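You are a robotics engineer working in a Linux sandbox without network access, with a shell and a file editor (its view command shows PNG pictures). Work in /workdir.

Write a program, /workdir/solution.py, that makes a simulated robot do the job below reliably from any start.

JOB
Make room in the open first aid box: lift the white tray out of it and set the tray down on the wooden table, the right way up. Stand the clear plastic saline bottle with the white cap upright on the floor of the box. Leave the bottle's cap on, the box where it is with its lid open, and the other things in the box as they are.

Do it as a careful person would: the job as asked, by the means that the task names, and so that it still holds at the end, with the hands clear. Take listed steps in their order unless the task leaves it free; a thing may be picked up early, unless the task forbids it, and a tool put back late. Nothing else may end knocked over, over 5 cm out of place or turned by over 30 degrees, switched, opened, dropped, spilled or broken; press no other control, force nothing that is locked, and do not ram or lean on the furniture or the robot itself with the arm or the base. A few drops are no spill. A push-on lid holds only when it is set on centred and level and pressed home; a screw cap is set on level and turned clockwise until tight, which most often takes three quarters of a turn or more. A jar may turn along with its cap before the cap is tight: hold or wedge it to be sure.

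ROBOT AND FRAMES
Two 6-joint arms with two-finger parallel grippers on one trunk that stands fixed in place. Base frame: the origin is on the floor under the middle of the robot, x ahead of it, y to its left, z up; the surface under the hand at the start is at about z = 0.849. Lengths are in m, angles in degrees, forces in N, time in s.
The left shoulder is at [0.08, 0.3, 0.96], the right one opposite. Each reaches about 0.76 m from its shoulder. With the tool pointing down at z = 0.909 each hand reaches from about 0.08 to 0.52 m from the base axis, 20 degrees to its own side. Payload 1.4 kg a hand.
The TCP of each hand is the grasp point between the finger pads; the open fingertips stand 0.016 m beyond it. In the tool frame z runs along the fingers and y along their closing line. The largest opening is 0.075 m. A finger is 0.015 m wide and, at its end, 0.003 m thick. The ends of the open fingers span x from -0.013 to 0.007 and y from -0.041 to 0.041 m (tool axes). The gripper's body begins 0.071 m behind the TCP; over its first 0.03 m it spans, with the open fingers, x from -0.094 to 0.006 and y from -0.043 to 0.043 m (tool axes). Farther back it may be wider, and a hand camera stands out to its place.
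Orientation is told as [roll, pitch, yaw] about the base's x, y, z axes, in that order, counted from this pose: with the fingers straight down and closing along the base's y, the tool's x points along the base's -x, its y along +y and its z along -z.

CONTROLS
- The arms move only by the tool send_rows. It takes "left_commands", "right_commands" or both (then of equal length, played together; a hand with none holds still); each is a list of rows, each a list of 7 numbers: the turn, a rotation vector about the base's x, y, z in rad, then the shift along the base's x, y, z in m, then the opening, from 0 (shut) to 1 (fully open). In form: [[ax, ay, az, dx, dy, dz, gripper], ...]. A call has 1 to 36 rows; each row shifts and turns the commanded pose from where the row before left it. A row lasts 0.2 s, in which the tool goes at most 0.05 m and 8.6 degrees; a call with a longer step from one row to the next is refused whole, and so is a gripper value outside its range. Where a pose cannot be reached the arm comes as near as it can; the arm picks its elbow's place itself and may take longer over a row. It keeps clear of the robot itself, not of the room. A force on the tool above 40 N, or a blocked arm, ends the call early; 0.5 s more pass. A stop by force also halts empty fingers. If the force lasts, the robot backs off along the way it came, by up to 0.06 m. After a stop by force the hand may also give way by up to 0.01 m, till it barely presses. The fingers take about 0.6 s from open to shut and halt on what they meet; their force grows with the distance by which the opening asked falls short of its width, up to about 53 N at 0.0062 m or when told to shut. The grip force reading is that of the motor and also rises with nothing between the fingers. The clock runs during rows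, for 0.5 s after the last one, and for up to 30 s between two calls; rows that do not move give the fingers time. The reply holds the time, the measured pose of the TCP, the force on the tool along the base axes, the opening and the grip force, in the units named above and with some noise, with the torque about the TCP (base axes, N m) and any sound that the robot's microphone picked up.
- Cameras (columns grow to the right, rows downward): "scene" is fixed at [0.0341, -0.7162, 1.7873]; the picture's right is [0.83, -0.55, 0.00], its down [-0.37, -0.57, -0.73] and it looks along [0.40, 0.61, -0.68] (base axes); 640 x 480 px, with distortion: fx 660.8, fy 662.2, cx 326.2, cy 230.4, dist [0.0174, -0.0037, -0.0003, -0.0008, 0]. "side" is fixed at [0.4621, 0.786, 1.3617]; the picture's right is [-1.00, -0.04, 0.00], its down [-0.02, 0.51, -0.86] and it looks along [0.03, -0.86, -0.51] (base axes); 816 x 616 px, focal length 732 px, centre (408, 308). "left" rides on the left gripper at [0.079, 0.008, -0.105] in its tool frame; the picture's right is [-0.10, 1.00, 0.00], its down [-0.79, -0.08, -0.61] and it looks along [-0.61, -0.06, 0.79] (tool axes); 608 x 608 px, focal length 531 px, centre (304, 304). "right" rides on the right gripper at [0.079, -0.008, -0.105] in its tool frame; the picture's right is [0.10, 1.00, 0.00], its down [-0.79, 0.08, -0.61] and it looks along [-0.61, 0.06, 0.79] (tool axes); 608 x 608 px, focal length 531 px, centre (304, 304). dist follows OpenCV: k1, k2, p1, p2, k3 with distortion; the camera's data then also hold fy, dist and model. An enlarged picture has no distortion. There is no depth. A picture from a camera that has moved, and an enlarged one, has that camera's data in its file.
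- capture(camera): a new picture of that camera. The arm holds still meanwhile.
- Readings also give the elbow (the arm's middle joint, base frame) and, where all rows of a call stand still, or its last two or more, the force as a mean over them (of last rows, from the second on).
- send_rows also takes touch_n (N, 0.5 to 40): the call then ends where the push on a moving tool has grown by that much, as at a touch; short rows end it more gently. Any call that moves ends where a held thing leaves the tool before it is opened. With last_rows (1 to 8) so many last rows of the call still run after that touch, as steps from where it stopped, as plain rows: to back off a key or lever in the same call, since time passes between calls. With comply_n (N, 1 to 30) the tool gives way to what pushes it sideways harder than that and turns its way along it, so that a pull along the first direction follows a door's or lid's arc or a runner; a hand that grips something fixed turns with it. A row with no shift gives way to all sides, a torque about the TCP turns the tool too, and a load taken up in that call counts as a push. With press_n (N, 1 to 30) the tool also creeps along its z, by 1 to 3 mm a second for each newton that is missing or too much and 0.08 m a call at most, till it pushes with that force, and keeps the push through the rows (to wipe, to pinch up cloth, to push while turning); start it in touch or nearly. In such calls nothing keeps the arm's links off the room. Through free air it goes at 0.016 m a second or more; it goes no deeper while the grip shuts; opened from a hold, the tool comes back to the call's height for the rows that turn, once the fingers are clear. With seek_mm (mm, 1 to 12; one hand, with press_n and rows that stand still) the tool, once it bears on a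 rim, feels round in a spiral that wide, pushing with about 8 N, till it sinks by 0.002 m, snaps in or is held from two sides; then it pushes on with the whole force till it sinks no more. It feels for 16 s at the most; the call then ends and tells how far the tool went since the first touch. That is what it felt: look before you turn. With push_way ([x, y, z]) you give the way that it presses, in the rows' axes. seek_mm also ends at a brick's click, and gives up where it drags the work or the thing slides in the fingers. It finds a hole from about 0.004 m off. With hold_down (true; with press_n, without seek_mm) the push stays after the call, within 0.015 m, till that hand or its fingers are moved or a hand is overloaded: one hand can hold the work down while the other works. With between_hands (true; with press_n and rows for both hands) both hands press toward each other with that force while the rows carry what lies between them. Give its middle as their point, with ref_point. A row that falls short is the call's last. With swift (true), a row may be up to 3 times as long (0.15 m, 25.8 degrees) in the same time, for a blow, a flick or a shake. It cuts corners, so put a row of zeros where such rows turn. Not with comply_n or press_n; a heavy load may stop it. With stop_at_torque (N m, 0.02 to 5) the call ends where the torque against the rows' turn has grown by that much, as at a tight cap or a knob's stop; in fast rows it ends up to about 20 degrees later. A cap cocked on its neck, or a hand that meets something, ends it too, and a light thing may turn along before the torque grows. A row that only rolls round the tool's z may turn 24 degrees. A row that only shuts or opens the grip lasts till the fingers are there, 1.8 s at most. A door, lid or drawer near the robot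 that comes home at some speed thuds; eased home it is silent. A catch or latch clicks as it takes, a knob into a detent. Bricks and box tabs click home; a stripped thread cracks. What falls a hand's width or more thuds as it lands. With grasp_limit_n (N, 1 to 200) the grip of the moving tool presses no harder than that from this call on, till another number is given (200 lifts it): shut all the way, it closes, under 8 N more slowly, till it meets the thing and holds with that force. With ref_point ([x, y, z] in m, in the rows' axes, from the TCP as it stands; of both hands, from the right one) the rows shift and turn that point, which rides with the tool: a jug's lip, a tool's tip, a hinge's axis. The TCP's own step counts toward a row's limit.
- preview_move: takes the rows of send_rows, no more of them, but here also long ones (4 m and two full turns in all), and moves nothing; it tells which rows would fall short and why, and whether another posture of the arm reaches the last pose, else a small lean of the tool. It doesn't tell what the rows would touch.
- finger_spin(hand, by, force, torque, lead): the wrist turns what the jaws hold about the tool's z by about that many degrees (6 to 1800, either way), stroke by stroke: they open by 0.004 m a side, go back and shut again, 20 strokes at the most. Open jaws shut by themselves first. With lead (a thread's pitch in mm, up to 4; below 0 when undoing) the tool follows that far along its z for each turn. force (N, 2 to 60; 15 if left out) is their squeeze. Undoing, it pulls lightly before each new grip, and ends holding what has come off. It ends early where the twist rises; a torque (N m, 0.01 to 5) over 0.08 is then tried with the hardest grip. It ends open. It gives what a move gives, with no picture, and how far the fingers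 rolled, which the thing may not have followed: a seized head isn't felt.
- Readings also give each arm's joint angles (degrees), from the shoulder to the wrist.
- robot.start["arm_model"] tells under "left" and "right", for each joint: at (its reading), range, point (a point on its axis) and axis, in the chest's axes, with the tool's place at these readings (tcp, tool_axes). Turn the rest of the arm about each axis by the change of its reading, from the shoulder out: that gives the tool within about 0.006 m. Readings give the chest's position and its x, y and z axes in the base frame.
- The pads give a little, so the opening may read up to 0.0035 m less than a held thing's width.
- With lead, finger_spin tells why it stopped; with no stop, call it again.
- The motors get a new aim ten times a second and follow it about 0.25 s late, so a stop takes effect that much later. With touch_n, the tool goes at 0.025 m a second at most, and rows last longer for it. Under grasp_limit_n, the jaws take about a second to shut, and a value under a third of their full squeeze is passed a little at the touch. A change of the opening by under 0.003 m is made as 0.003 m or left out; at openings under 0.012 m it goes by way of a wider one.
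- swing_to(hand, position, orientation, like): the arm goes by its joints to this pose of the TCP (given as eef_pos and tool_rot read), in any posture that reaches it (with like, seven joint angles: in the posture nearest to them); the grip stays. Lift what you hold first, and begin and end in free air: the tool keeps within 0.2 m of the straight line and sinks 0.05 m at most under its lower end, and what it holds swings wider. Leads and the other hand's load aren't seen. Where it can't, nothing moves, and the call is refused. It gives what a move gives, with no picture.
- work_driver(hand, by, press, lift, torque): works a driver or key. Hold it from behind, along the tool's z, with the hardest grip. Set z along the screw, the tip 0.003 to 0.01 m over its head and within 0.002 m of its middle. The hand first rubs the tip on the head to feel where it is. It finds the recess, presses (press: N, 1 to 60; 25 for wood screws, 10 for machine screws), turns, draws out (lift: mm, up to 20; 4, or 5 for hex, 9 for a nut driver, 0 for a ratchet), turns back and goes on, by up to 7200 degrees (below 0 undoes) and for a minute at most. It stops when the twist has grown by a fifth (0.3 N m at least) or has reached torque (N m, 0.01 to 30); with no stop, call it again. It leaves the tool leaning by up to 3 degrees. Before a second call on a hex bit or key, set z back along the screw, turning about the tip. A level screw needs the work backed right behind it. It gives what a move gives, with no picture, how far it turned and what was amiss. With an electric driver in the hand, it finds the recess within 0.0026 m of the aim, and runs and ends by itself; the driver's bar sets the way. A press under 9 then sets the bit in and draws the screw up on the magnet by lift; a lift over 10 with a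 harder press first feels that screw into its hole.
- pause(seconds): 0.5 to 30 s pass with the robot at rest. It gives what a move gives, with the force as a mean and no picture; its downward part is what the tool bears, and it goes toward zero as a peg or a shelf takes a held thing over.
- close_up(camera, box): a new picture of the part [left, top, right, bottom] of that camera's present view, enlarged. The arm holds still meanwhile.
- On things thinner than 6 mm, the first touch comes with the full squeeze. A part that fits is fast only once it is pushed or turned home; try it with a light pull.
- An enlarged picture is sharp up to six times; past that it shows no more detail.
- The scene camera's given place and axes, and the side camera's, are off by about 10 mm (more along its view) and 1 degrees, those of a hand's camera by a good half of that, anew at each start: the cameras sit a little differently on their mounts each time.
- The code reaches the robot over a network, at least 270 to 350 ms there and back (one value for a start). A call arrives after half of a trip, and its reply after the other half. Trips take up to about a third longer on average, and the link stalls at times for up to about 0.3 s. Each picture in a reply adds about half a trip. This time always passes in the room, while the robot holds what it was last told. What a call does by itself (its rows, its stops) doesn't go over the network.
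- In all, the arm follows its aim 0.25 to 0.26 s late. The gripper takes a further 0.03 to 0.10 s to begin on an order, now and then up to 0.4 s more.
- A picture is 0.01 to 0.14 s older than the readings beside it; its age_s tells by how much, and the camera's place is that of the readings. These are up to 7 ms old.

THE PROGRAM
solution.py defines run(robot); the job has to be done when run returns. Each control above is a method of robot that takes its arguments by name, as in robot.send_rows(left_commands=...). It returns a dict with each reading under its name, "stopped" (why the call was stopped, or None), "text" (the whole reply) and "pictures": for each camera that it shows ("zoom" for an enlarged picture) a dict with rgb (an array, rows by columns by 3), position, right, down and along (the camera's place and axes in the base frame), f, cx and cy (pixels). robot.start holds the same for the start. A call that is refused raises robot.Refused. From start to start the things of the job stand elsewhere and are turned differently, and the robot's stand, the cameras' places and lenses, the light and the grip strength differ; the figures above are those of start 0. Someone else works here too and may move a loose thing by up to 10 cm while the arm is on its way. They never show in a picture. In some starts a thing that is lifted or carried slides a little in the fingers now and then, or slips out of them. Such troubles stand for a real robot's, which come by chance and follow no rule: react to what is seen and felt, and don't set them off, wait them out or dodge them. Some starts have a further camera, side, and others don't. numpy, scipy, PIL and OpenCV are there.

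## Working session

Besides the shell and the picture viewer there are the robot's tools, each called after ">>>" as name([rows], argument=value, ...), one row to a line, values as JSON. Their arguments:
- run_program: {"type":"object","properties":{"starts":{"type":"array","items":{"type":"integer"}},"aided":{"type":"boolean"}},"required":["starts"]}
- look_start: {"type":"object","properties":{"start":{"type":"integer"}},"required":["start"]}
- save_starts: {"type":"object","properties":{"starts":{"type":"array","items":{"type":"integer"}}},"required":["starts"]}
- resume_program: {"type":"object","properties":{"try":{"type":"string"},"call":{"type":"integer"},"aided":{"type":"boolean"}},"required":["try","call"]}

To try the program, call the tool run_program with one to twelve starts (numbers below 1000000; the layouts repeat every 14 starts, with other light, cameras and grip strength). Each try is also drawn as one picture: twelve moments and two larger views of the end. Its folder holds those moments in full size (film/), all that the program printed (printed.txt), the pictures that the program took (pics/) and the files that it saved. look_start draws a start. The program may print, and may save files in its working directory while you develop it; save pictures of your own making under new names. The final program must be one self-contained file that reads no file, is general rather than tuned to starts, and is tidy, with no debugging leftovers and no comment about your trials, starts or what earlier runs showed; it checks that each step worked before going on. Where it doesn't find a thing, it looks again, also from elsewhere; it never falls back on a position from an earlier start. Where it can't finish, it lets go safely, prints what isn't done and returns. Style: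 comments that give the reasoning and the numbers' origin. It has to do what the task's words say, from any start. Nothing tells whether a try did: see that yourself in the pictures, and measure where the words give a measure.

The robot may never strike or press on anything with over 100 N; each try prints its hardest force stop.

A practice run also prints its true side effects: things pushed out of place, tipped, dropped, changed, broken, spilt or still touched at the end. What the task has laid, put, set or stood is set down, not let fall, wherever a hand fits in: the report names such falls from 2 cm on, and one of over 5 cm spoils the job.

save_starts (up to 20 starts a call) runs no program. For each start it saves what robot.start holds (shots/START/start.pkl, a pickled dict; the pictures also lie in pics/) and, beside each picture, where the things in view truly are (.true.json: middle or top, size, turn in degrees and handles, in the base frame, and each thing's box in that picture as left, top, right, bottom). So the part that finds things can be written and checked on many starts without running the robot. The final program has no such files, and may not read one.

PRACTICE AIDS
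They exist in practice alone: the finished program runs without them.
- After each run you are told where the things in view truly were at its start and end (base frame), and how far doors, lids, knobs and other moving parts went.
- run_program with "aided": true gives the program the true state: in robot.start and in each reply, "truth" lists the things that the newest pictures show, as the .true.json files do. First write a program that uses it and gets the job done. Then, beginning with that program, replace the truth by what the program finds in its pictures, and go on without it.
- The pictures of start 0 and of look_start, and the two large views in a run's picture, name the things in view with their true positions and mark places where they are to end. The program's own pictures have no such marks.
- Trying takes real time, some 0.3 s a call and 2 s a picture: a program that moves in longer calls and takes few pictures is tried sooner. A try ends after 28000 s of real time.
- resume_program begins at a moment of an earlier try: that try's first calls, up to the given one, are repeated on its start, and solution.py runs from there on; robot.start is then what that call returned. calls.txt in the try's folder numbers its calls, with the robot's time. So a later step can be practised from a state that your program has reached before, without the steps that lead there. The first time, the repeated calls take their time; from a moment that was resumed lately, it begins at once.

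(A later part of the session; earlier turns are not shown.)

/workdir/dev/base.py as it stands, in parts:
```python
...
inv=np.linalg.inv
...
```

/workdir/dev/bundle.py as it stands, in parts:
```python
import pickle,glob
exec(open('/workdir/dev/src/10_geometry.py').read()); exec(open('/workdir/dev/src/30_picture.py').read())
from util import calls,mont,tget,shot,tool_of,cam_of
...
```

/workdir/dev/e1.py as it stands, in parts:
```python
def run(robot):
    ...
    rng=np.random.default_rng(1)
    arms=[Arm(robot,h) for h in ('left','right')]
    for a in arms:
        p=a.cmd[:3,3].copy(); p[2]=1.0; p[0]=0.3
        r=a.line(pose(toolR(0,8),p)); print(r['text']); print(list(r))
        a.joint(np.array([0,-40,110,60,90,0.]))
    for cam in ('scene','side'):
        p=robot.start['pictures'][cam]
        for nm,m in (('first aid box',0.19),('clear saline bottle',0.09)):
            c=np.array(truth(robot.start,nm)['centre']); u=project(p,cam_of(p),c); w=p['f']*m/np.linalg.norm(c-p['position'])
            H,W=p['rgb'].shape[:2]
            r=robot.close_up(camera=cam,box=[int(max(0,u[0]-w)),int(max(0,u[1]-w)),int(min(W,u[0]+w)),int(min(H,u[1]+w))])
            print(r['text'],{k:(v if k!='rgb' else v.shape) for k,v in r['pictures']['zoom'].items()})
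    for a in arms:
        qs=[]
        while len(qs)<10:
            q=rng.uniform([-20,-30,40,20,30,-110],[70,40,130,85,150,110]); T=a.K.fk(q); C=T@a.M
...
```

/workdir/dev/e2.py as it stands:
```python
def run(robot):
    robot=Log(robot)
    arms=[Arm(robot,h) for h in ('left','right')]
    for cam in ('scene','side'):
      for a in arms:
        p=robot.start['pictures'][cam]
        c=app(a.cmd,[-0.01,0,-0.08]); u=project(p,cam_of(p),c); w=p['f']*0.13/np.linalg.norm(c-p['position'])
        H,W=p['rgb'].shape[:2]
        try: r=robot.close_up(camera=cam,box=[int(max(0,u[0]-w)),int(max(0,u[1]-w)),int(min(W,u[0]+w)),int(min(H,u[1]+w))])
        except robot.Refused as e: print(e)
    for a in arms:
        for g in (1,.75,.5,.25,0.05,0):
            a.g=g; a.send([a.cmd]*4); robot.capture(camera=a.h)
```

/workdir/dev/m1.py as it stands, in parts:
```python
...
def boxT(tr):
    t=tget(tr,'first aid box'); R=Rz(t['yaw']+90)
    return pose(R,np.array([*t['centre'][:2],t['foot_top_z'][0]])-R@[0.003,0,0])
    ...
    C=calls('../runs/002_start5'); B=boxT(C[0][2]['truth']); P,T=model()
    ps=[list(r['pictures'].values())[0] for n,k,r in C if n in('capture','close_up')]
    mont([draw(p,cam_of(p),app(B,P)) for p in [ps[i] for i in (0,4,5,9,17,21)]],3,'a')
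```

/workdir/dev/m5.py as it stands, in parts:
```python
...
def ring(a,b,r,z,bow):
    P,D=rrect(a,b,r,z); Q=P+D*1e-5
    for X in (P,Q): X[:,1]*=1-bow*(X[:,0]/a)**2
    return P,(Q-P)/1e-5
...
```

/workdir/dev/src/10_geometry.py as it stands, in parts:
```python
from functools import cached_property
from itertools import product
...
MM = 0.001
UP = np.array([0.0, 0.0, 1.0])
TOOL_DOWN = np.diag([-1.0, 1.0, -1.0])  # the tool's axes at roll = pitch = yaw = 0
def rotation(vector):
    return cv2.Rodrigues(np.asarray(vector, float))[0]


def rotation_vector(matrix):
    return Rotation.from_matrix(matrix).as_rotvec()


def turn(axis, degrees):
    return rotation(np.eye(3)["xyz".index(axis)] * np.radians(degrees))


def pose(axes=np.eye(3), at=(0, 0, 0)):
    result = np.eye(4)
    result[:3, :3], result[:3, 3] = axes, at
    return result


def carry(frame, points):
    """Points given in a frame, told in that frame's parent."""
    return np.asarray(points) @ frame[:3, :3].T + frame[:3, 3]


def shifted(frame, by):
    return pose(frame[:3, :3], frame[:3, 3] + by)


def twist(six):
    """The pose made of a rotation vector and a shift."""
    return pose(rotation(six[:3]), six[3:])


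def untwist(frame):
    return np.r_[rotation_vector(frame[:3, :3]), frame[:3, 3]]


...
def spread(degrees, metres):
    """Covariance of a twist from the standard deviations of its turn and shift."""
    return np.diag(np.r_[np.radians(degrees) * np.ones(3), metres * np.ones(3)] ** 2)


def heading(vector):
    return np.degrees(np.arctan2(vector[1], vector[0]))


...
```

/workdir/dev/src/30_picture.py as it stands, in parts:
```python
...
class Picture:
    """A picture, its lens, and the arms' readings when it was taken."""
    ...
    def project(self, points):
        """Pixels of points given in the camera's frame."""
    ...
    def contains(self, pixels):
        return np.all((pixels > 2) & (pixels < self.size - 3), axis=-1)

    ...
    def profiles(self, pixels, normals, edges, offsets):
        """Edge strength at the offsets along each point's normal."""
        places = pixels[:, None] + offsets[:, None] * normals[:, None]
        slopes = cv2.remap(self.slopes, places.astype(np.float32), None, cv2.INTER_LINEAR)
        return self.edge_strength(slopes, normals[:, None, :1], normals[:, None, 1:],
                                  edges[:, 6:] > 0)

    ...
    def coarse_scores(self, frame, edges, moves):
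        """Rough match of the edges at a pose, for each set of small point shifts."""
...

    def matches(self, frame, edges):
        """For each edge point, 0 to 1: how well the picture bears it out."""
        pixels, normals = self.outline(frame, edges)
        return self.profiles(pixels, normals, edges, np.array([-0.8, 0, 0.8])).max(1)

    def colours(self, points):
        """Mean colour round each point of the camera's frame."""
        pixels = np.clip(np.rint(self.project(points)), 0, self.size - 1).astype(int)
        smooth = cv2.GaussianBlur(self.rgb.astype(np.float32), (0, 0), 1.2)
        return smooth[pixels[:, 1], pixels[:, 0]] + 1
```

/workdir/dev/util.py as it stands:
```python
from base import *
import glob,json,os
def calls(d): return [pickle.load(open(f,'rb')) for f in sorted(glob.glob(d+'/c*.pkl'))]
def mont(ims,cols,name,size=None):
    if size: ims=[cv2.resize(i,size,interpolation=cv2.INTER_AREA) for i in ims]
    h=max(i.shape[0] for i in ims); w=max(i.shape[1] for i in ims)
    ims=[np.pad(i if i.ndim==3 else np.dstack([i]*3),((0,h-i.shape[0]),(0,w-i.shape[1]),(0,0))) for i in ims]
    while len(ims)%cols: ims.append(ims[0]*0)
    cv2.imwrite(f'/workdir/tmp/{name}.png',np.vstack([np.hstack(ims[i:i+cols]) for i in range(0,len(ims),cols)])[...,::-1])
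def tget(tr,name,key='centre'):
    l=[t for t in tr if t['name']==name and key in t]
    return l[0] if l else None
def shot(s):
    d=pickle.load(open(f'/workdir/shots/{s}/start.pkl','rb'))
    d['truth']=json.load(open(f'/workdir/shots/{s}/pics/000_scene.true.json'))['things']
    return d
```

View /workdir/tmp/a.png

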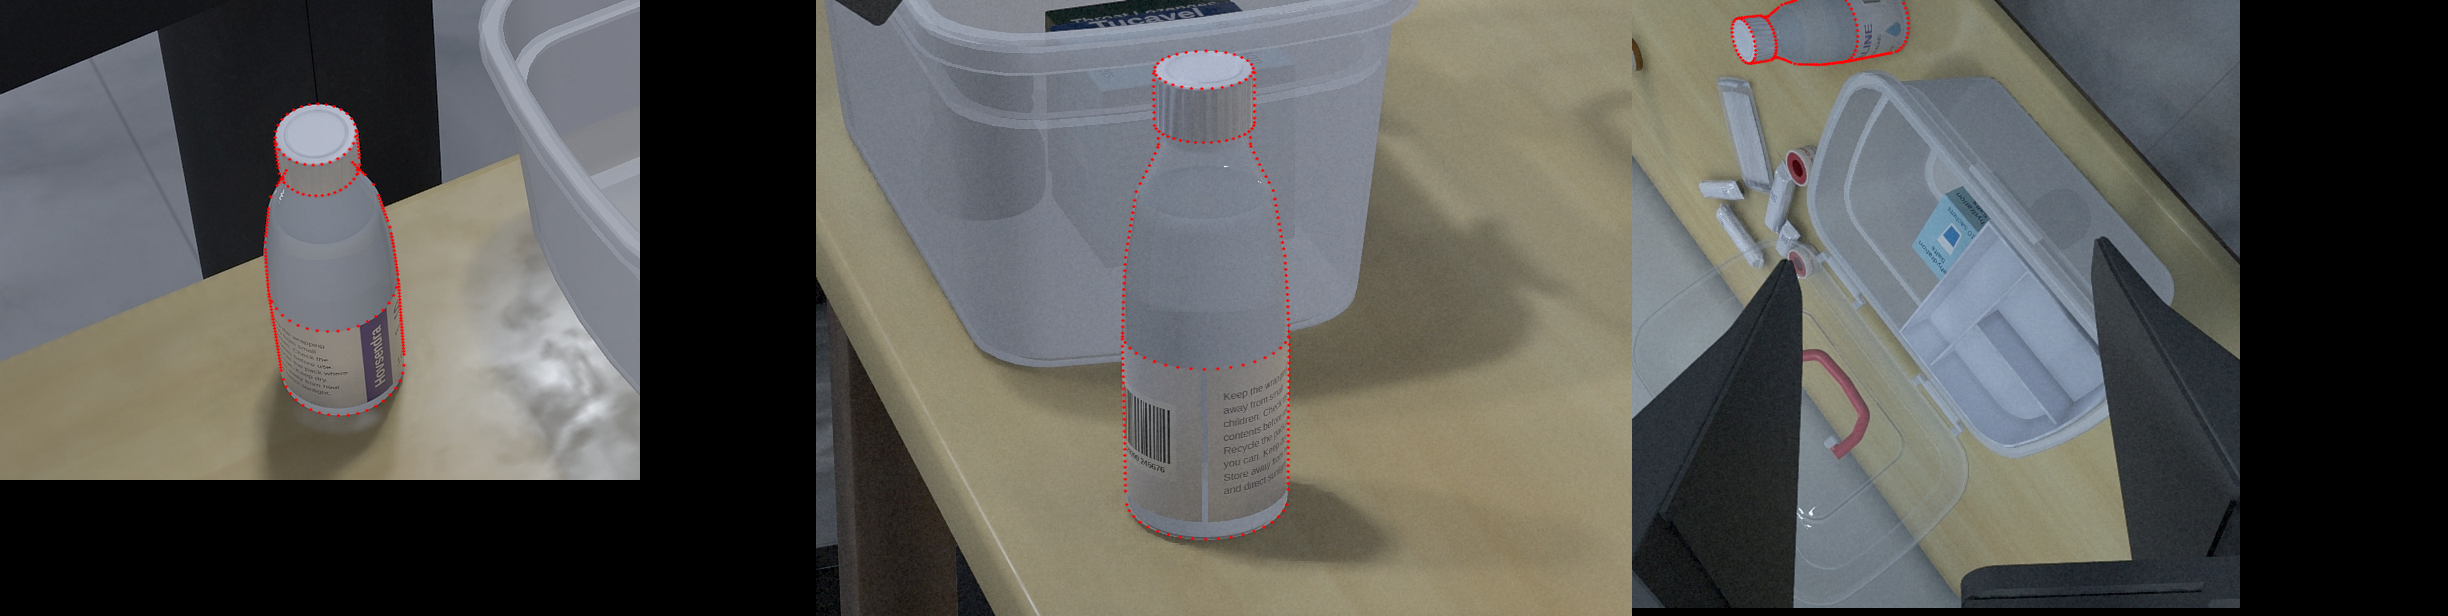

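```bash
cd /workdir/dev; cat > src/00_doc.py <<'E'
"""Lift the tray out of the first aid box, then stand the saline bottle in the box."""
E
cat > src/20_shapes.py <<'E'
# ----------------------------------------------------------------------------
# The things' shapes. Their dimensions (here in mm) are measured from pictures.
#
# Each frame has its origin in the middle of the thing's underside and z up. The
# box's x points to the hinge; the tray's y points to its rounded end.
#
# An edge point is a row [point, tangent, signed]. A signed edge is brighter on
# the left of its tangent: faces that look up catch more light than walls do,
# and that tells apart the many parallel edges of white things.
# ----------------------------------------------------------------------------

BOX_EXTRA = 53      # each outline's half length is this much over its half width
BOX_BOW = 0.065     # the ends bow: the corners stand back by this part of the length
BOX_FLOOR, BOX_LEDGE, BOX_RIM = 3 * MM, 92 * MM, 123 * MM
TRAY_SEAT = 65      # from the box's middle to the seated tray's
TRAY_HEIGHT, DIVIDER_Y = 31 * MM, -25.6 * MM
BOTTLE_Z = np.array([3, 60, 72, 82, 92, 102, 110, 117, 121]) * MM
BOTTLE_R = np.array([24.3, 24.4, 23.9, 23.2, 21.7, 19.6, 16.2, 13.0, 12.0]) * MM
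BOTTLE_RADIUS, BOTTLE_HEIGHT = 24.5 * MM, 141.5 * MM
CAP_RADIUS, CAP_FOOT = 14.3 * MM, 124.6 * MM
# A finger's outline as its hand's camera sees it, in tool axes, y from the pad.
FINGER = np.array([(6.4, 21.5, -47.8), (6.0, 7.0, -12.5), (5.9, 2.1, 15.1), (4.3, 0, 15.9),
                   (-7.9, 0, 15.3), (-33.4, 0.5, -17.4), (-60, 3.8, -38.8)])
FULL_GAP = 0.075


def curve(corners, bright=0, spacing=6):
    """Edge points along a polyline in mm; bright is 1 for its left, -1 for its right."""
    corners = np.array(corners, float)
    run = np.r_[0, np.cumsum(norm(np.diff(corners, axis=0), axis=1))]
    count = int(run[-1] / spacing) + 1
    at = (np.arange(count) + 0.5) * run[-1] / count
    points, ahead = (np.stack([np.interp(s, run, c) for c in corners.T], 1)
                     for s in (at, at + 0.01))
    return np.c_[points * MM, (ahead - points) * 100 * (bright or 1), np.full(count, abs(bright))]


def box_ring(half_width, radius, z, bright=0, y=0):
    """One of the level outlines of the box or the tray, anticlockwise."""
    corners = []
    for k, signs in enumerate([(1, 1), (-1, 1), (-1, -1), (1, -1)]):
        angles = (k + np.linspace(0, 1, 12)) * np.pi / 2
        middle = np.array([half_width - radius, half_width + BOX_EXTRA - radius]) * signs
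        corners += list(middle + radius * np.c_[np.cos(angles), np.sin(angles)])
    across, along = np.array(corners + corners[:1]).T
    along = along * (1 - BOX_BOW * (across / half_width) ** 2)
    return curve(np.c_[across, along + y, np.full(len(along), z)], bright)


def circle(radius, z, spacing):
    angles = np.linspace(0, 2 * np.pi, 73)
    return curve(np.c_[radius * np.cos(angles), radius * np.sin(angles), np.full(73, z)],
                 spacing=spacing)


def ring_width(points):
    """Half width of the box's outline that passes through each point."""
    x, y = np.abs(points[..., 0]), np.abs(points[..., 1])
    core = 45 * MM  # half width less corner radius, about the same at every height
    y = y / (1 - BOX_BOW * np.minimum(x / 0.075, 1) ** 2) - BOX_EXTRA * MM
    return core + block_distance(np.stack([x, y], -1), [-core] * 2, [core] * 2)


def block_distance(points, low, high):
    """Signed distance from a block given by two opposite corners."""
    out = np.maximum(np.subtract(low, points), np.subtract(points, high))
    return norm(np.maximum(out, 0), axis=-1) + np.minimum(out.max(-1), 0)


def facing(ring, eye):
    """How far the eye stands outside a ring's wall, per height above the ring."""
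    sight = eye - ring[:, :3]
    return (sight[:, 0] * ring[:, 4] - sight[:, 1] * ring[:, 3]) / (np.abs(sight[:, 2]) + 1e-6)


class Box:
    RIM_INSIDE = box_ring(75.5, 27, 121, -1)
    RIM_OUTSIDE, FLANGE = box_ring(83, 32.5, 122.7), box_ring(84.5, 34, 114)
    LEDGE = np.vstack([box_ring(67.7, 22, 92, -1), box_ring(73.7, 28, 92, 1)])
    FOOT = box_ring(65.4, 22, 2)
    MIDDLE, SIZE = (0, 0, 0.07), 0.16  # a ball that holds it

    @classmethod
    def edges(cls, eye):
        def passes(ring, z):  # the ring width at which the lines of sight cross a height
            points = ring[:, :3]
            return ring_width(points + (eye - points) * (z - points[:, 2:]) / (eye[2] - points[:, 2:]))

        # The outline against the background is the rim's far side, the flange where
        # it is seen edge-on, and the near part of the foot that the flange leaves free.
        outline = np.vstack([cls.RIM_OUTSIDE[facing(cls.RIM_OUTSIDE, eye) < -0.4],
                             cls.FLANGE[np.abs(facing(cls.FLANGE, eye) + 0.05) < 0.15]])
        hinges = (outline[:, 0] > 0) & (np.abs(np.abs(outline[:, 1]) - 0.067) < 0.03)
        return np.vstack([
            cls.RIM_INSIDE, outline[~hinges], cls.LEDGE[passes(cls.LEDGE, BOX_RIM) < 0.073],
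            cls.FOOT[(facing(cls.FOOT, eye) > 0.15) & (passes(cls.FOOT, 0.11) > 0.088)]])

    @staticmethod
    def distance(points):
        """From the walls: the part below the ledge, and the part above with the flange."""
        section = np.stack([ring_width(points), points[..., 2]], -1)
        return np.minimum(block_distance(section, (0.063, 0), (0.070, BOX_LEDGE)),
                          block_distance(section, (0.075, BOX_LEDGE), (0.086, BOX_RIM)))

    @staticmethod
    def fittings_distance(points):
        """From the contents, which end below the ledge, and from the lid with its latch."""
        contents = np.maximum(ring_width(points) - 0.066, points[..., 2] - 0.08)
        lid = (points - (0.094, 0, BOX_RIM)) @ turn("y", 25)  # it stands open by 115 degrees
        return np.min([contents, block_distance(lid, (-0.006, -0.14, 0), (0.04, 0.14, 0.185)),
                       block_distance(lid, (-0.035, -0.04, 0.16), (0, 0.04, 0.185))], axis=0)


class Tray:
    # The walls' tops are bright strips 2.2 mm wide: an edge for either side.
    WALL = np.vstack([box_ring(73.3 + 1.1 * s, 26.4 + 1.1 * s, 30.7, s, 0.8 - TRAY_SEAT)
                      for s in (1, -1)])
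    STRAIGHT = np.vstack([curve(line, s, 4.5) for s in (1, -1) for line in (
        [(-72, -62.2 - 1.1 * s, 30.7), (72, -62.2 - 1.1 * s, 30.7)],
        [(-70, DIVIDER_Y / MM - 1.1 * s, 27.1), (70, DIVIDER_Y / MM - 1.1 * s, 27.1)],
        [(1.1 * s, -23, 27.1), (1.1 * s, 59, 27.1)])])
    FOOT = np.vstack([box_ring(71.5, 25, 0.5, y=-TRAY_SEAT), curve([(-70, -61, 0), (70, -61, 0)])])
    MIDDLE, SIZE = (0, 0, 0.015), 0.1

    @classmethod
    def edges(cls, eye):
        edges = np.vstack([cls.WALL, cls.STRAIGHT, cls.FOOT[facing(cls.FOOT, eye) > 0.25]])
        return edges[edges[:, 1] > -0.064]  # the rings end at the straight wall

    @staticmethod
    def distance(points):
        plan = np.maximum(ring_width(points + (0, TRAY_SEAT * MM, 0)) - 0.0745,
                          -0.0635 - points[..., 1])
        return block_distance(np.stack([plan, points[..., 2]], -1), (-1, 0), (0, TRAY_HEIGHT))


class Bottle:
    CAP_TOP = circle(14.1, 141, 2.5)
    # The cap's lower edge, the label's upper edge and the foot.
    HOOPS = np.vstack([circle(14.3, 124.6, 2.5), circle(24.4, 58.4, 5), circle(24, 2.9, 4)])
    MIDDLE, SIZE = (0, 0, 0.07), 0.08

    @classmethod
    def edges(cls, eye):
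        z = np.r_[np.arange(6, 119, 2.5), np.arange(126, 141, 1.5)] * MM
        body = z < CAP_FOOT
        radius = np.where(body, np.interp(z, BOTTLE_Z, BOTTLE_R), CAP_RADIUS)
        slope = body * (np.interp(z + MM, BOTTLE_Z, BOTTLE_R) - radius) / MM
        # The outline runs where the line of sight grazes the surface of revolution.
        grazing = (radius + slope * (eye[2] - z)) / np.hypot(*eye[:2])
        parts = [cls.CAP_TOP[(facing(cls.CAP_TOP, eye) > 0) | (eye[2] > BOTTLE_HEIGHT)],
                 cls.HOOPS[facing(cls.HOOPS, eye) > 0]]
        for side in (1, -1):
            angle = np.arctan2(eye[1], eye[0]) + side * np.arccos(np.clip(grazing, -1, 1))
            outward = np.c_[np.cos(angle), np.sin(angle)]
            outline = np.c_[outward * radius[:, None], z, outward * slope[:, None],
                            np.ones(len(z)), np.zeros(len(z))]
            parts.append(outline[np.abs(grazing) < 0.95])
        return np.vstack(parts)

    @staticmethod
    def distance(points):
        z = points[..., 2]
        radius = np.maximum(np.interp(z, BOTTLE_Z, BOTTLE_R), CAP_RADIUS)
        section = np.stack([norm(points[..., :2], axis=-1) - radius, z], -1)
        return block_distance(section, (-1, 0), (0, BOTTLE_HEIGHT))


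SHAPES = {"box": Box, "tray": Tray, "bottle": Bottle}


def finger_edges(gap):
    """Both fingers' outlines; they are darker than whatever lies behind them."""
    return np.vstack([curve((FINGER + (0, gap / MM / 2, 0)) * (1, side, 1), -side, 2)
                      for side in (1, -1)])


def balls_along(corners, radius, spacing):
    """Balls [centre, radius] in m, strung along a polyline in mm."""
    centres = np.vstack([curve(corners, spacing=spacing)[:, :3], np.array(corners) * MM])
    return np.c_[centres, np.full(len(centres), radius * MM)]


def carry_balls(frame, balls):
    return np.c_[carry(frame, balls[:, :3]), balls[:, 3]]


# What a carried thing takes up, for planning the way.
LOAD_BALLS = {
    "tray": balls_along([(-60, -50, 15), (60, -50, 15), (60, 45, 15), (-60, 45, 15),
                         (-60, -50, 15), (60, 45, 15)], 17, 14),
    "bottle": np.vstack([balls_along([(0, 0, 24), (0, 0, 100)], 25, 15),
                         balls_along(circle(24, 0, 14)[:, :3] / MM, 0, 20)])}


E
cat > src/40_arm.py <<'E'
# ----------------------------------------------------------------------------
# An arm's kinematics and bulk.
# ----------------------------------------------------------------------------

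@cache
def hand_balls(gap_mm):
    """Balls that cover the hand, in the tool's frame."""
    parts = [balls_along([(-44, 0, -85), (-44, 0, -200)], 31, 25),  # wrist
             balls_along([(-90, 0, -166), (-110, 0, -166)], 42, 25),  # its motor
             balls_along([(-15, 0, -118), (85, 0, -118)], 12, 15),  # camera rod
             balls_along([(95, -8, -117), (95, 8, -117)], 19, 20),  # camera
             balls_along([(-8, -45, -72), (-8, 45, -72), (-80, 45, -72), (-80, -45, -72),
                          (-8, -45, -72)], 17, 20)]  # slide
    for side in (1, -1):
        ribs = np.array([(3, 19, -55), (3, 4, -12), (3, 1, 13), (-7, 1, 13), (-32, 3, -18),
                         (-88, 8, -50), (-88, 19, -55), (3, 19, -55)])
        parts.append(balls_along((ribs + (0, gap_mm / 2, 0)) * (1, side, 1), 4, 12))
    return np.vstack(parts)


class Arm:
    JOINTS = [0, 1, 3, 4, 5, 6]  # the third of the seven readings is no joint
    # From arm_model: where the last two axes cross (tool frame), that point's
    # distance from the wrist's pitch axis, the upper arm, and the cranked forearm.
    WRIST, WRIST_DROP, UPPER, FORE = (-0.044, 0, -0.1663), 0.074, 0.264, (0.245, 0.06)

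    def __init__(self, hand, start):
        model = start["arm_model"][hand]
        chest = np.array(start["chest position"])
        self.hand, self.side = hand, 1 if hand == "left" else -1
        self.home, self.limits, self.points, self.axes = (
            np.array(model[key], float)[self.JOINTS] for key in ("at", "range", "point", "axis"))
        self.points += chest
        self.limits[2, 0] = 28  # the elbow is straight at 14, and weak near there
        self.limits[4] = 25, 155  # farther out the wrist's axes line up
        self.home_tool = pose(Rotation.from_matrix(np.transpose(model["tool_axes"])).as_matrix(),
                              chest + model["tcp"])
        self.base = np.r_[self.points[0, :2], self.points[1, 2]]

    def read_joints(self, reading):
        return np.array(reading[f"{self.hand}_joint angles"])[self.JOINTS]

    def read_gap(self, reading):
        return reading[f"{self.hand}_finger_gap"]

    def links(self, joints):
        """How each link has moved from its home pose."""
        moves = [np.eye(4)]
        for point, axis, angle in zip(self.points, self.axes, np.radians(joints - self.home)):
            about = rotation(axis * angle)
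            moves.append(moves[-1] @ pose(about, point - about @ point))
        return moves[1:]

    def tool(self, joints):
        return self.links(joints)[-1] @ self.home_tool

    def joints(self, tool, spare=0.0):
        """The elbow-up posture for a tool pose, spare degrees within the limits, or None."""
        wrist = carry(tool, self.WRIST) - self.base
        swing = heading(wrist)
        axes = turn("z", -swing) @ tool[:3, :3]
        lean = heading((-axes[2, 2], axes[0, 2]))
        sideways = np.degrees(np.arcsin(np.clip(axes[1, 2], -1, 1)))
        roll = heading(((turn("y", -lean) @ turn("x", sideways)).T @ axes @ TOOL_DOWN)[:, 0])
        shoulder = norm(self.points[1, :2] - self.points[0, :2])
        out = np.hypot(*wrist[:2]) - shoulder - self.WRIST_DROP * np.sin(np.radians(lean))
        up = wrist[2] + self.WRIST_DROP * np.cos(np.radians(lean))
        fore = np.hypot(*self.FORE)
        cosine = (out ** 2 + up ** 2 - self.UPPER ** 2 - fore ** 2) / (2 * self.UPPER * fore)
        if abs(cosine) > 1:
            return None
        bend = np.arccos(cosine)
        lift = heading((up, out)) - heading((self.UPPER + fore * cosine, fore * np.sin(bend)))
        elbow = np.degrees(bend) + heading(self.FORE)
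        joints = np.array([-self.side * swing, lift, elbow, 180 - lean - lift - elbow,
                           90 + self.side * sideways, self.side * roll])
        return joints if self.slack(joints) >= spare else None

    def slack(self, joints):
        """Degrees to the nearest joint limit."""
        return min(np.min(joints - self.limits[:, 0]), np.min(self.limits[:, 1] - joints))

    def balls(self, joints, gap):
        """Balls that cover the hand, the forearm and the upper arm."""
        links = self.links(joints)
        bones = [carry(links[k], self.points[k]) for k in (1, 2, 3)]
        centres = np.vstack([np.linspace(a, b, 7) for a, b in zip(bones, bones[1:])])
        return np.vstack([carry_balls(links[-1] @ self.home_tool, hand_balls(round(gap / MM))),
                          np.c_[centres, np.full(len(centres), 0.048)]])


E
sed -i 's/^from functools import cached_property/from functools import cache, cached_property/' src/10_geometry.py
cat > src/50_world.py <<'E'
# ----------------------------------------------------------------------------
# What is where: one Kalman filter over the things, the cameras and the joints.
# ----------------------------------------------------------------------------

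HANDS = ("left", "right")
TABLE_Z = 0.849  # about, says the task; the stand's height varies by a centimetre or so


def on_top_spread(degrees, metres):
    """Uncertainty of a thing that stands on something level: it slides and turns only."""
    return spread((0.1, 0.1, degrees), np.array([metres, metres, 0.3 * MM]))


class World:
    """Frames hang from parents, and each has six error terms in the filter's state.

    The box is rigid and stands level, so each sight of it tells where the camera
    truly is. That calibrates the cameras' mounts and the joints' offsets, and with
    them where the fingers truly are.
    """

    # Degrees: a joint's lasting offset, and its play and sag, which change with the
    # posture. Together they make the 2 to 6 degrees that the task names.
    OFFSET = np.array([0.5, 0.6, 0.6, 2.0, 2.0, 2.0])
    PLAY = np.array([0.15, 0.15, 0.15, 0.3, 0.4, 0.4])
    SIGHT_NOISE = spread(0.15, 0.5 * MM)  # what the shapes themselves are off by
    # The least match that counts as seeing a thing, beyond that of its surroundings.
    SEEN = 0.22

    def __init__(self, start):
        self.arms = {hand: Arm(hand, start) for hand in HANDS}
        self.reading = start
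        self.slots, self.links = {}, {}
        self.state, self.covariance = np.zeros(0), np.zeros((0, 0))
        self.put("table", None, pose(at=UP * TABLE_Z), spread(0, UP * 0.012))
        for hand in HANDS:
            self.believe(hand, np.diag(self.OFFSET ** 2))
            self.believe(f"{hand} play", np.diag(self.PLAY ** 2))
        for camera, data in start["pictures"].items():
            axes = Rotation.from_matrix(np.c_[data["right"], data["down"], data["along"]])
            # The task gives 1 degree and 10 mm, more along the view; half that on a hand.
            doubt = spread(1.0, np.array([8, 8, 16]) * MM) / (4 if camera in HANDS else 1)
            self.put(f"{camera} camera", camera if camera in HANDS else None,
                     pose(axes.as_matrix(), data["position"]), doubt)

    # -- the filter

    def believe(self, name, covariance):
        """Start six error terms afresh."""
        if name not in self.slots:
            self.slots[name] = slice(len(self.state), len(self.state) + 6)
            self.state, self.covariance = np.pad(self.state, (0, 6)), np.pad(self.covariance, (0, 6))
        slot = self.slots[name]
        self.state[slot] = self.covariance[slot] = self.covariance[:, slot] = 0
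        self.covariance[slot, slot] = covariance

    def put(self, name, parent, frame, covariance):
        """Hang a frame, given in the base frame, from a parent."""
        self.links[name] = parent, inv(self.frame(parent)) @ frame
        self.believe(name, covariance)

    def forget(self, name):
        self.links.pop(name, None)

    def things(self):
        return [name for name in SHAPES if name in self.links]

    def load(self, hand):
        """The name of what the hand holds, or None."""
        return next((name for name in self.things() if self.links[name][0] == hand), None)

    def joint_errors(self, hand, state=None):
        state = self.state if state is None else state
        return state[self.slots[hand]] + state[self.slots[f"{hand} play"]]

    def joints(self, hand, state=None):
        """The true joint angles."""
        return self.arms[hand].read_joints(self.reading) + self.joint_errors(hand, state)

    def frame(self, name, state=None):
        """The true pose of a hand, a camera or a thing."""
        state = self.state if state is None else state
        if name is None:
            return np.eye(4)
        if name in HANDS:
            return self.arms[name].tool(self.joints(name, state))
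        parent, nominal = self.links[name]
        return self.frame(parent, state) @ nominal @ twist(state[self.slots[name]])

    def follow(self, reading):
        """Take new readings. What is known of the play fades as the arm moves on."""
        for hand, arm in self.arms.items():
            kept = np.exp(-norm(arm.read_joints(reading) - arm.read_joints(self.reading)) / 80)
            slot = self.slots[f"{hand} play"]
            self.state[slot] *= kept
            self.covariance[slot] *= kept
            self.covariance[:, slot] *= kept
            self.covariance[slot, slot] += (1 - kept ** 2) * np.diag(self.PLAY ** 2)
        self.reading = reading

    def predict(self, picture, name):
        """A frame as the camera should see it, and how that depends on the state."""
        def seen(state):
            return inv(self.frame(f"{picture.camera} camera", state)) @ self.frame(name, state)

        expected = seen(self.state)
        changes = inv(expected) @ np.array([seen(self.state + d)
                                            for d in np.eye(len(self.state)) * 1e-5])
        return expected, np.c_[rotation_vector(changes[:, :3, :3]), changes[:, :3, 3]].T / 1e-5

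    def learn(self, name, slopes, information, evidence, leeway):
        """Update the state from a fit. If only a move of the thing explains it, allow that."""
        def solve(prior):
            found = np.linalg.solve(inv(prior) + information, evidence)
            return found, found @ evidence  # the latter is the drop in chi squared

        prior = slopes @ self.covariance @ slopes.T + self.SIGHT_NOISE
        if solve(prior + leeway)[1] - solve(prior)[1] > 25:  # five standard deviations
            self.covariance[self.slots[name], self.slots[name]] += leeway
            prior = slopes @ self.covariance @ slopes.T + self.SIGHT_NOISE
        gain = self.covariance @ slopes.T @ inv(prior)
        self.state += gain @ solve(prior)[0]
        self.covariance -= gain @ (prior - inv(inv(prior) + information)) @ gain.T
        self.covariance = (self.covariance + self.covariance.T) / 2

    # -- what hides what

    def arm_balls(self, hand):
        arm = self.arms[hand]
        return arm.balls(self.joints(hand), arm.read_gap(self.reading))

    def hand_mask(self, picture):
        """The pixels of a hand camera's picture that show the hand itself."""
        hand = picture.camera
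        tool = inv(self.frame(f"{hand} camera")) @ self.frame(hand)
        finger = np.vstack([[(6, 26, -70), (6, 23, -50)], FINGER, [(-90, 5, -62)]]) * MM
        finger += (0, self.arms[hand].read_gap(self.reading) / 2, 0)
        slide = np.array([(6, -90, -62), (6, 90, -62), (6, 90, -110), (6, -90, -110)]) * MM
        mask = np.zeros(picture.rgb.shape[:2], np.uint8)
        for corners in (finger, finger * (1, -1, 1), slide):
            cv2.fillPoly(mask, [np.rint(picture.project(carry(tool, corners))).astype(np.int32)], 1)
        return cv2.dilate(mask, np.ones((11, 11))) > 0

    def in_sight(self, picture, points, but=None):
        """Which points (base frame) lie in the picture, hidden by no arm and no other thing."""
        camera = self.frame(f"{picture.camera} camera")
        local = carry(inv(camera), points)
        pixels = picture.project(local)
        shown = picture.contains(pixels) & (local[:, 2] > 0.03)
        if picture.camera in HANDS:
            columns, rows = np.rint(pixels[shown]).astype(int).T
            shown[shown] = ~self.hand_mask(picture)[rows, columns]
        lengths = norm(points - camera[:3, 3], axis=1, keepdims=True)
        rays = (points - camera[:3, 3]) / lengths
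        for hand in set(HANDS) - {picture.camera}:
            balls = self.arm_balls(hand)
            centres = balls[:, :3] - camera[:3, 3]
            along = rays[shown] @ centres.T
            near = (centres ** 2).sum(1) - along ** 2 < (balls[:, 3] + 4 * MM) ** 2
            shown[shown] = ~np.any(near & (along > 0) & (along < lengths[shown]), axis=1)
        for name in set(self.things()) - {but}:
            # Walk up each line of sight, in steps finer than the box's wall is thick.
            walk = points[shown, None] - rays[shown, None] * np.arange(0.004, 0.22, 0.005)[:, None]
            depth = SHAPES[name].distance(carry(inv(self.frame(name)), walk))
            shown[shown] = np.all(depth > -0.5 * MM, axis=1)
        return shown

    # -- seeing things

    def fit(self, picture, edges_at, expected, doubt, tries=5):
        """Match edges to a picture near an expected pose.

        Returns the match's quality, and its information matrix and vector for the twist
        from the expected pose; None if too little of the thing is in sight.
        """
        edges = edges_at(expected)
        if len(edges) < 30:
            return None
        # Poses drawn from the uncertainty are scored roughly; the best are refined.
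        draws = np.random.default_rng(0).normal(size=(4000, 6)) @ np.linalg.cholesky(doubt).T
        draws *= np.linspace(0.2, 1.5, len(draws))[:, None]
        some = edges[::len(edges) // 150 + 1]
        moves = (Rotation.from_rotvec(draws[:, :3]).as_matrix() - np.eye(3)) @ some[:, :3].T
        moves = (moves.transpose(0, 2, 1) + draws[:, None, 3:]) @ expected[:3, :3].T
        order = np.argsort(-picture.coarse_scores(expected, some, moves))
        stiffness, fits = inv(doubt), []
        for first in [np.zeros(6), *draws[order[:tries]]]:
            frame = expected @ twist(first)
            for reaches in ((6, 5, 4, 4, 3, 3, 3), (2, 2, 2, 1.5, 1.5, 1.5, 1, 1, 1)):
                shown = edges_at(frame)
                if len(shown) < max(20, len(edges) // 2):
                    break
                for reach in reaches:
                    information, pull = picture.pull(frame, shown, reach)
                    so_far = untwist(inv(expected) @ frame)
                    frame = frame @ twist(np.linalg.solve(information + stiffness,
                                                          pull - stiffness @ so_far))
            else:
                # A pose far out in the uncertainty has to match a little better.
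                quality = picture.match(frame, shown) - 0.001 * so_far @ stiffness @ so_far
                fits.append((quality, information, information @ so_far + pull))
        return max(fits, key=lambda fit: fit[0], default=None)

    def fit_thing(self, picture, name, expected, doubt, tries=5):
        camera = self.frame(f"{picture.camera} camera")

        def edges_at(frame):
            edges = SHAPES[name].edges(inv(frame)[:3, 3])
            return edges[self.in_sight(picture, carry(camera @ frame, edges[:, :3]), name)]

        return self.fit(picture, edges_at, expected, doubt, tries)

    def sight(self, picture, name, leeway):
        """Look for a thing where it should be, give or take the leeway, and learn from it.

        True if it is seen, False if it isn't there, None if the picture can't tell.
        """
        expected, slopes = self.predict(picture, name)
        doubt = slopes @ self.covariance @ slopes.T + self.SIGHT_NOISE + leeway
        fit = self.fit_thing(picture, name, expected, doubt)
        if fit is None:
            return None
        if fit[0] >= self.SEEN:
            self.learn(name, slopes, *fit[1:], leeway)
        return fit[0] >= self.SEEN

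    def sight_fingers(self, picture):
        """The fingers in a hand's own picture tell how its camera sits on the hand."""
        hand = picture.camera
        edges = finger_edges(self.arms[hand].read_gap(self.reading))
        expected, slopes = self.predict(picture, hand)
        fit = self.fit(picture,
                       lambda frame: edges[picture.contains(picture.outline(frame, edges)[0])],
                       expected, slopes @ self.covariance @ slopes.T + self.SIGHT_NOISE)
        if fit is None or fit[0] < 0.5:  # black fingers stand out far better than white things
            return False
        self.learn(hand, slopes, *fit[1:], leeway=0)
        return True

    def search(self, picture, name, attitudes, low, high, leeway):
        """Look for a thing in these attitudes all over a part of the table.

        Returns the best match's quality and the pose (base frame) near which it lies.
        """
        shape, tile, pitch = SHAPES[name], 0.08, 0.005
        camera, table = self.frame(f"{picture.camera} camera"), self.frame("table")
        ticks = np.arange(-tile / 2, tile / 2, pitch)
        shifts = np.array([(x, y, 0) for x, y in product(ticks, ticks)])
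        moves, guesses = (shifts @ camera[:3, :3])[:, None], []
        tiles = (np.arange(a + tile / 2, b + tile / 2, tile) for a, b in zip(low, high))
        for x, y in product(*tiles):
            best = (0, None)
            for attitude in attitudes:
                place = table @ shifted(attitude, (x, y, 0))
                frame = inv(camera) @ place
                if picture.contains(picture.project(carry(frame, shape.MIDDLE) + moves)).any():
                    edges = shape.edges(inv(frame)[:3, 3])
                    scores = picture.coarse_scores(frame, edges[::len(edges) // 130 + 1], moves)
                    if scores.max() > best[0]:
                        best = scores.max(), shifted(place, shifts[scores.argmax()])
            if best[0]:
                guesses.append(best)
        found = (0, None)
        for _, place in sorted(guesses, key=lambda guess: -guess[0])[:8]:
            self.put(name, "table", place, leeway)
            expected, slopes = self.predict(picture, name)
            fit = self.fit_thing(picture, name, expected,
                                 slopes @ self.covariance @ slopes.T + self.SIGHT_NOISE, 2)
            if fit and fit[0] > found[0] and self.colourless(picture, name):
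                found = fit[0], place
        self.forget(name)
        return found

    def colourless(self, picture, name):
        """The saline bottle is clear above its label; a brown one or bare wood is not."""
        if name != "bottle":
            return True
        frame = inv(self.frame(f"{picture.camera} camera")) @ self.frame(name)
        red, _, blue = picture.colours(carry(frame, np.linspace(0.08, 0.115, 8)[:, None] * UP)).T
        return np.median(red / blue) < 1.3


E
python3 - <<'E'
import re
s=open('src/30_picture.py').read()
a=s.index('    def matches(');b=s.index('    def colours(')
s=s[:a]+'''    def match(self, frame, edges):
        """How much more edge the picture has on these edges than a few pixels beside them."""
        pixels, normals = self.outline(frame, edges)
        offsets = np.add.outer([0, -11, -8, -5, 5, 8, 11], [-0.8, 0, 0.8])
        strength = self.profiles(pixels, normals, edges, offsets.ravel())
        strength = strength.reshape(-1, *offsets.shape).max(2).mean(0)
        return strength[0] - strength[1:].mean()

'''+s[b:]
open('src/30_picture.py','w').write(s)
E
cat > lib.py <<'E'
import glob,pickle,time,sys
_src=''.join(open(f).read() for f in sorted(glob.glob('/workdir/dev/src/*.py')))
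open('/workdir/dev/_all.py','w').write(_src)
from _all import *
import _all
from util import calls,mont,tget,shot,tool_of,cam_of
from m1 import boxT
def show(pic,T,E,k=1,gamma=.7,im=None,col=(255,0,0)):
    if im is None: im=cv2.resize((255*(pic.rgb/255.)**gamma).astype(np.uint8),None,fx=k,fy=k,interpolation=cv2.INTER_CUBIC)
    for u in pic.project(carry(T,E[:,:3])):
        if np.abs(u).max()<3000: cv2.circle(im,tuple(int(x) for x in np.round(((u+.5)*k-.5)*16)),14,col,-1,cv2.LINE_AA,4)
    return im
E
cat > t2.py <<'E'
from lib import *
for s in range(int(sys.argv[1]),int(sys.argv[2])):
    d=shot(s); w=World(d); t=time.time(); o=f'{s} '
    for h in HANDS: o+=str(w.sight_fingers(Picture(h,d['pictures'][h],d)))[0]
    pic=Picture('scene',d['pictures']['scene'],d)
    q,T=w.search(pic,'box',[pose(turn('z',a)) for a in range(-42,43,6)],(.3,-.45),(.8,.5),on_top_spread(3,.005))
    w.put('box','table',T,on_top_spread(4,.03)); r=w.sight(pic,'box',0); B=boxT(d['truth'])
    o+=f' box {q:.2f} {r} {((w.frame("box")-B)[:3,3]*1e3).round()} {time.time()-t:.1f}s'
    q,T=w.search(pic,'bottle',[pose()],(.25,-.55),(.8,.5),on_top_spread(.1,.005)); b=tget(d['truth'],'clear saline bottle')
    o+=f' bottle {q:.2f} {((T[:2,3]-b["centre"][:2])*1e3).round() if b and T is not None else None} {time.time()-t:.1f}s'
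    print(o,flush=True)
E
export OMP_NUM_THREADS=1 OPENBLAS_NUM_THREADS=1; (python3 t2.py 0 17 > ../tmp/o1 2>&1 & sleep 3; python3 t2.py 17 34 > ../tmp/o2 2>&1; wait); cat ../tmp/o1 ../tmp/o2
```

```text
0 TT box 0.49 True [11.  4.  4.] 3.9s bottle 0.52 [11.  6.] 4.4s
1 TT box 0.40 True [26. 37.  6.] 3.9s bottle 0.43 [32. 37.] 4.5s
2 TT box 0.34 True [-24.   2.   3.] 3.2s bottle 0.47 [-153.  577.] 3.7s
3 TT box 0.48 True [-17.   2. -10.] 3.4s bottle 0.49 [-9.  2.] 3.9s
4 TT box 0.46 True [  5.   8. -11.] 3.1s bottle 0.56 [ 7. 15.] 3.4s
5 TT box 0.45 True [ 4. -8. -5.] 3.3s bottle 0.63 [ 1. -5.] 3.7s
6 TT box 0.50 True [ 17. -22.  11.] 3.3s bottle 0.53 [ 18. -18.] 3.9s
7 TT box 0.50 True [ 1.  9. -4.] 3.3s bottle 0.57 [ 5. 16.] 3.7s
8 TT box 0.52 True [8. 1. 0.] 3.5s bottle 0.55 [9. 6.] 3.9s
9 TT box 0.38 True [-1. -3. 13.] 3.5s bottle 0.45 [1. 1.] 3.9s
10 TT box 0.49 True [3. 4. 2.] 3.0s bottle 0.48 [ 0. 11.] 3.4s
11 TT box 0.48 True [-22.  -5.  -8.] 3.0s bottle 0.46 [-67. 657.] 3.5s
12 TT box 0.55 True [ 9. 14. -1.] 2.9s bottle 0.53 [10. 23.] 3.2s
13 TT box 0.52 True [ 8. 18. -4.] 3.1s bottle 0.53 [ 126. -276.] 3.4s
14 TT box 0.55 True [-3. 20. -2.] 3.3s bottle 0.48 [-4. 21.] 3.7s
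15 TT box 0.51 True [10. 18.  2.] 3.0s bottle 0.47 [ 142. -108.] 3.3s
16 TT box 0.50 True [ -8. -29.   6.] 3.6s bottle 0.49 [ -8. -28.] 4.3s
17 TT box 0.49 True [-4. 25.  6.] 3.9s bottle 0.51 [-4. 32.] 4.3s
18 TT box 0.52 True [ 4. 23. -1.] 3.7s bottle 0.52 [ 2. 35.] 4.0s
19 TT box 0.51 True [ 4. -3.  3.] 3.4s bottle 0.46 [1. 0.] 3.6s
20 TT box 0.45 True [-11.  -7.   0.] 3.4s bottle 0.51 [ -7. -13.] 4.1s
21 TT box 0.48 True [ -2.  15. -11.] 3.0s bottle 0.54 [-6. 17.] 3.4s
22 TT box 0.46 True [ 9.  1. -3.] 3.4s bottle 0.57 [14. 11.] 3.8s
23 TT box 0.56 True [-11.  27. -10.] 3.8s bottle 0.58 [ -54. -529.] 4.3s
24 TT box 0.52 True [-8. -7. -4.] 3.4s bottle 0.52 [5. 6.] 3.8s
25 TT box 0.51 True [-0.  3. -1.] 3.5s bottle 0.54 [3. 2.] 3.9s
26 TT box 0.48 True [ 3.  9. -3.] 3.0s bottle 0.60 [ 5. 13.] 3.4s
27 TT box 0.54 True [15. 17. -1.] 3.0s bottle 0.65 [ 131. -301.] 3.4s
28 TT box 0.52 True [ 5. 23.  2.] 3.1s bottle 0.48 [11. 26.] 3.6s
29 TT box 0.40 True [  8. -10.   1.] 3.2s bottle 0.42 [ 7. -8.] 3.8s
30 TT box 0.37 True [-8. -6. -9.] 3.1s bottle 0.48 [-8. -3.] 3.6s
31 TT box 0.43 True [ 1.  5. -2.] 3.4s bottle 0.50 [-4. 12.] 3.8s
32 TT box 0.45 True [-8.  5. -0.] 3.5s bottle 0.49 [-13.  10.] 4.1s
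33 TT box 0.51 True [ 4. -8.  2.] 3.6s bottle 0.46 [ 1. -5.] 4.0s
```

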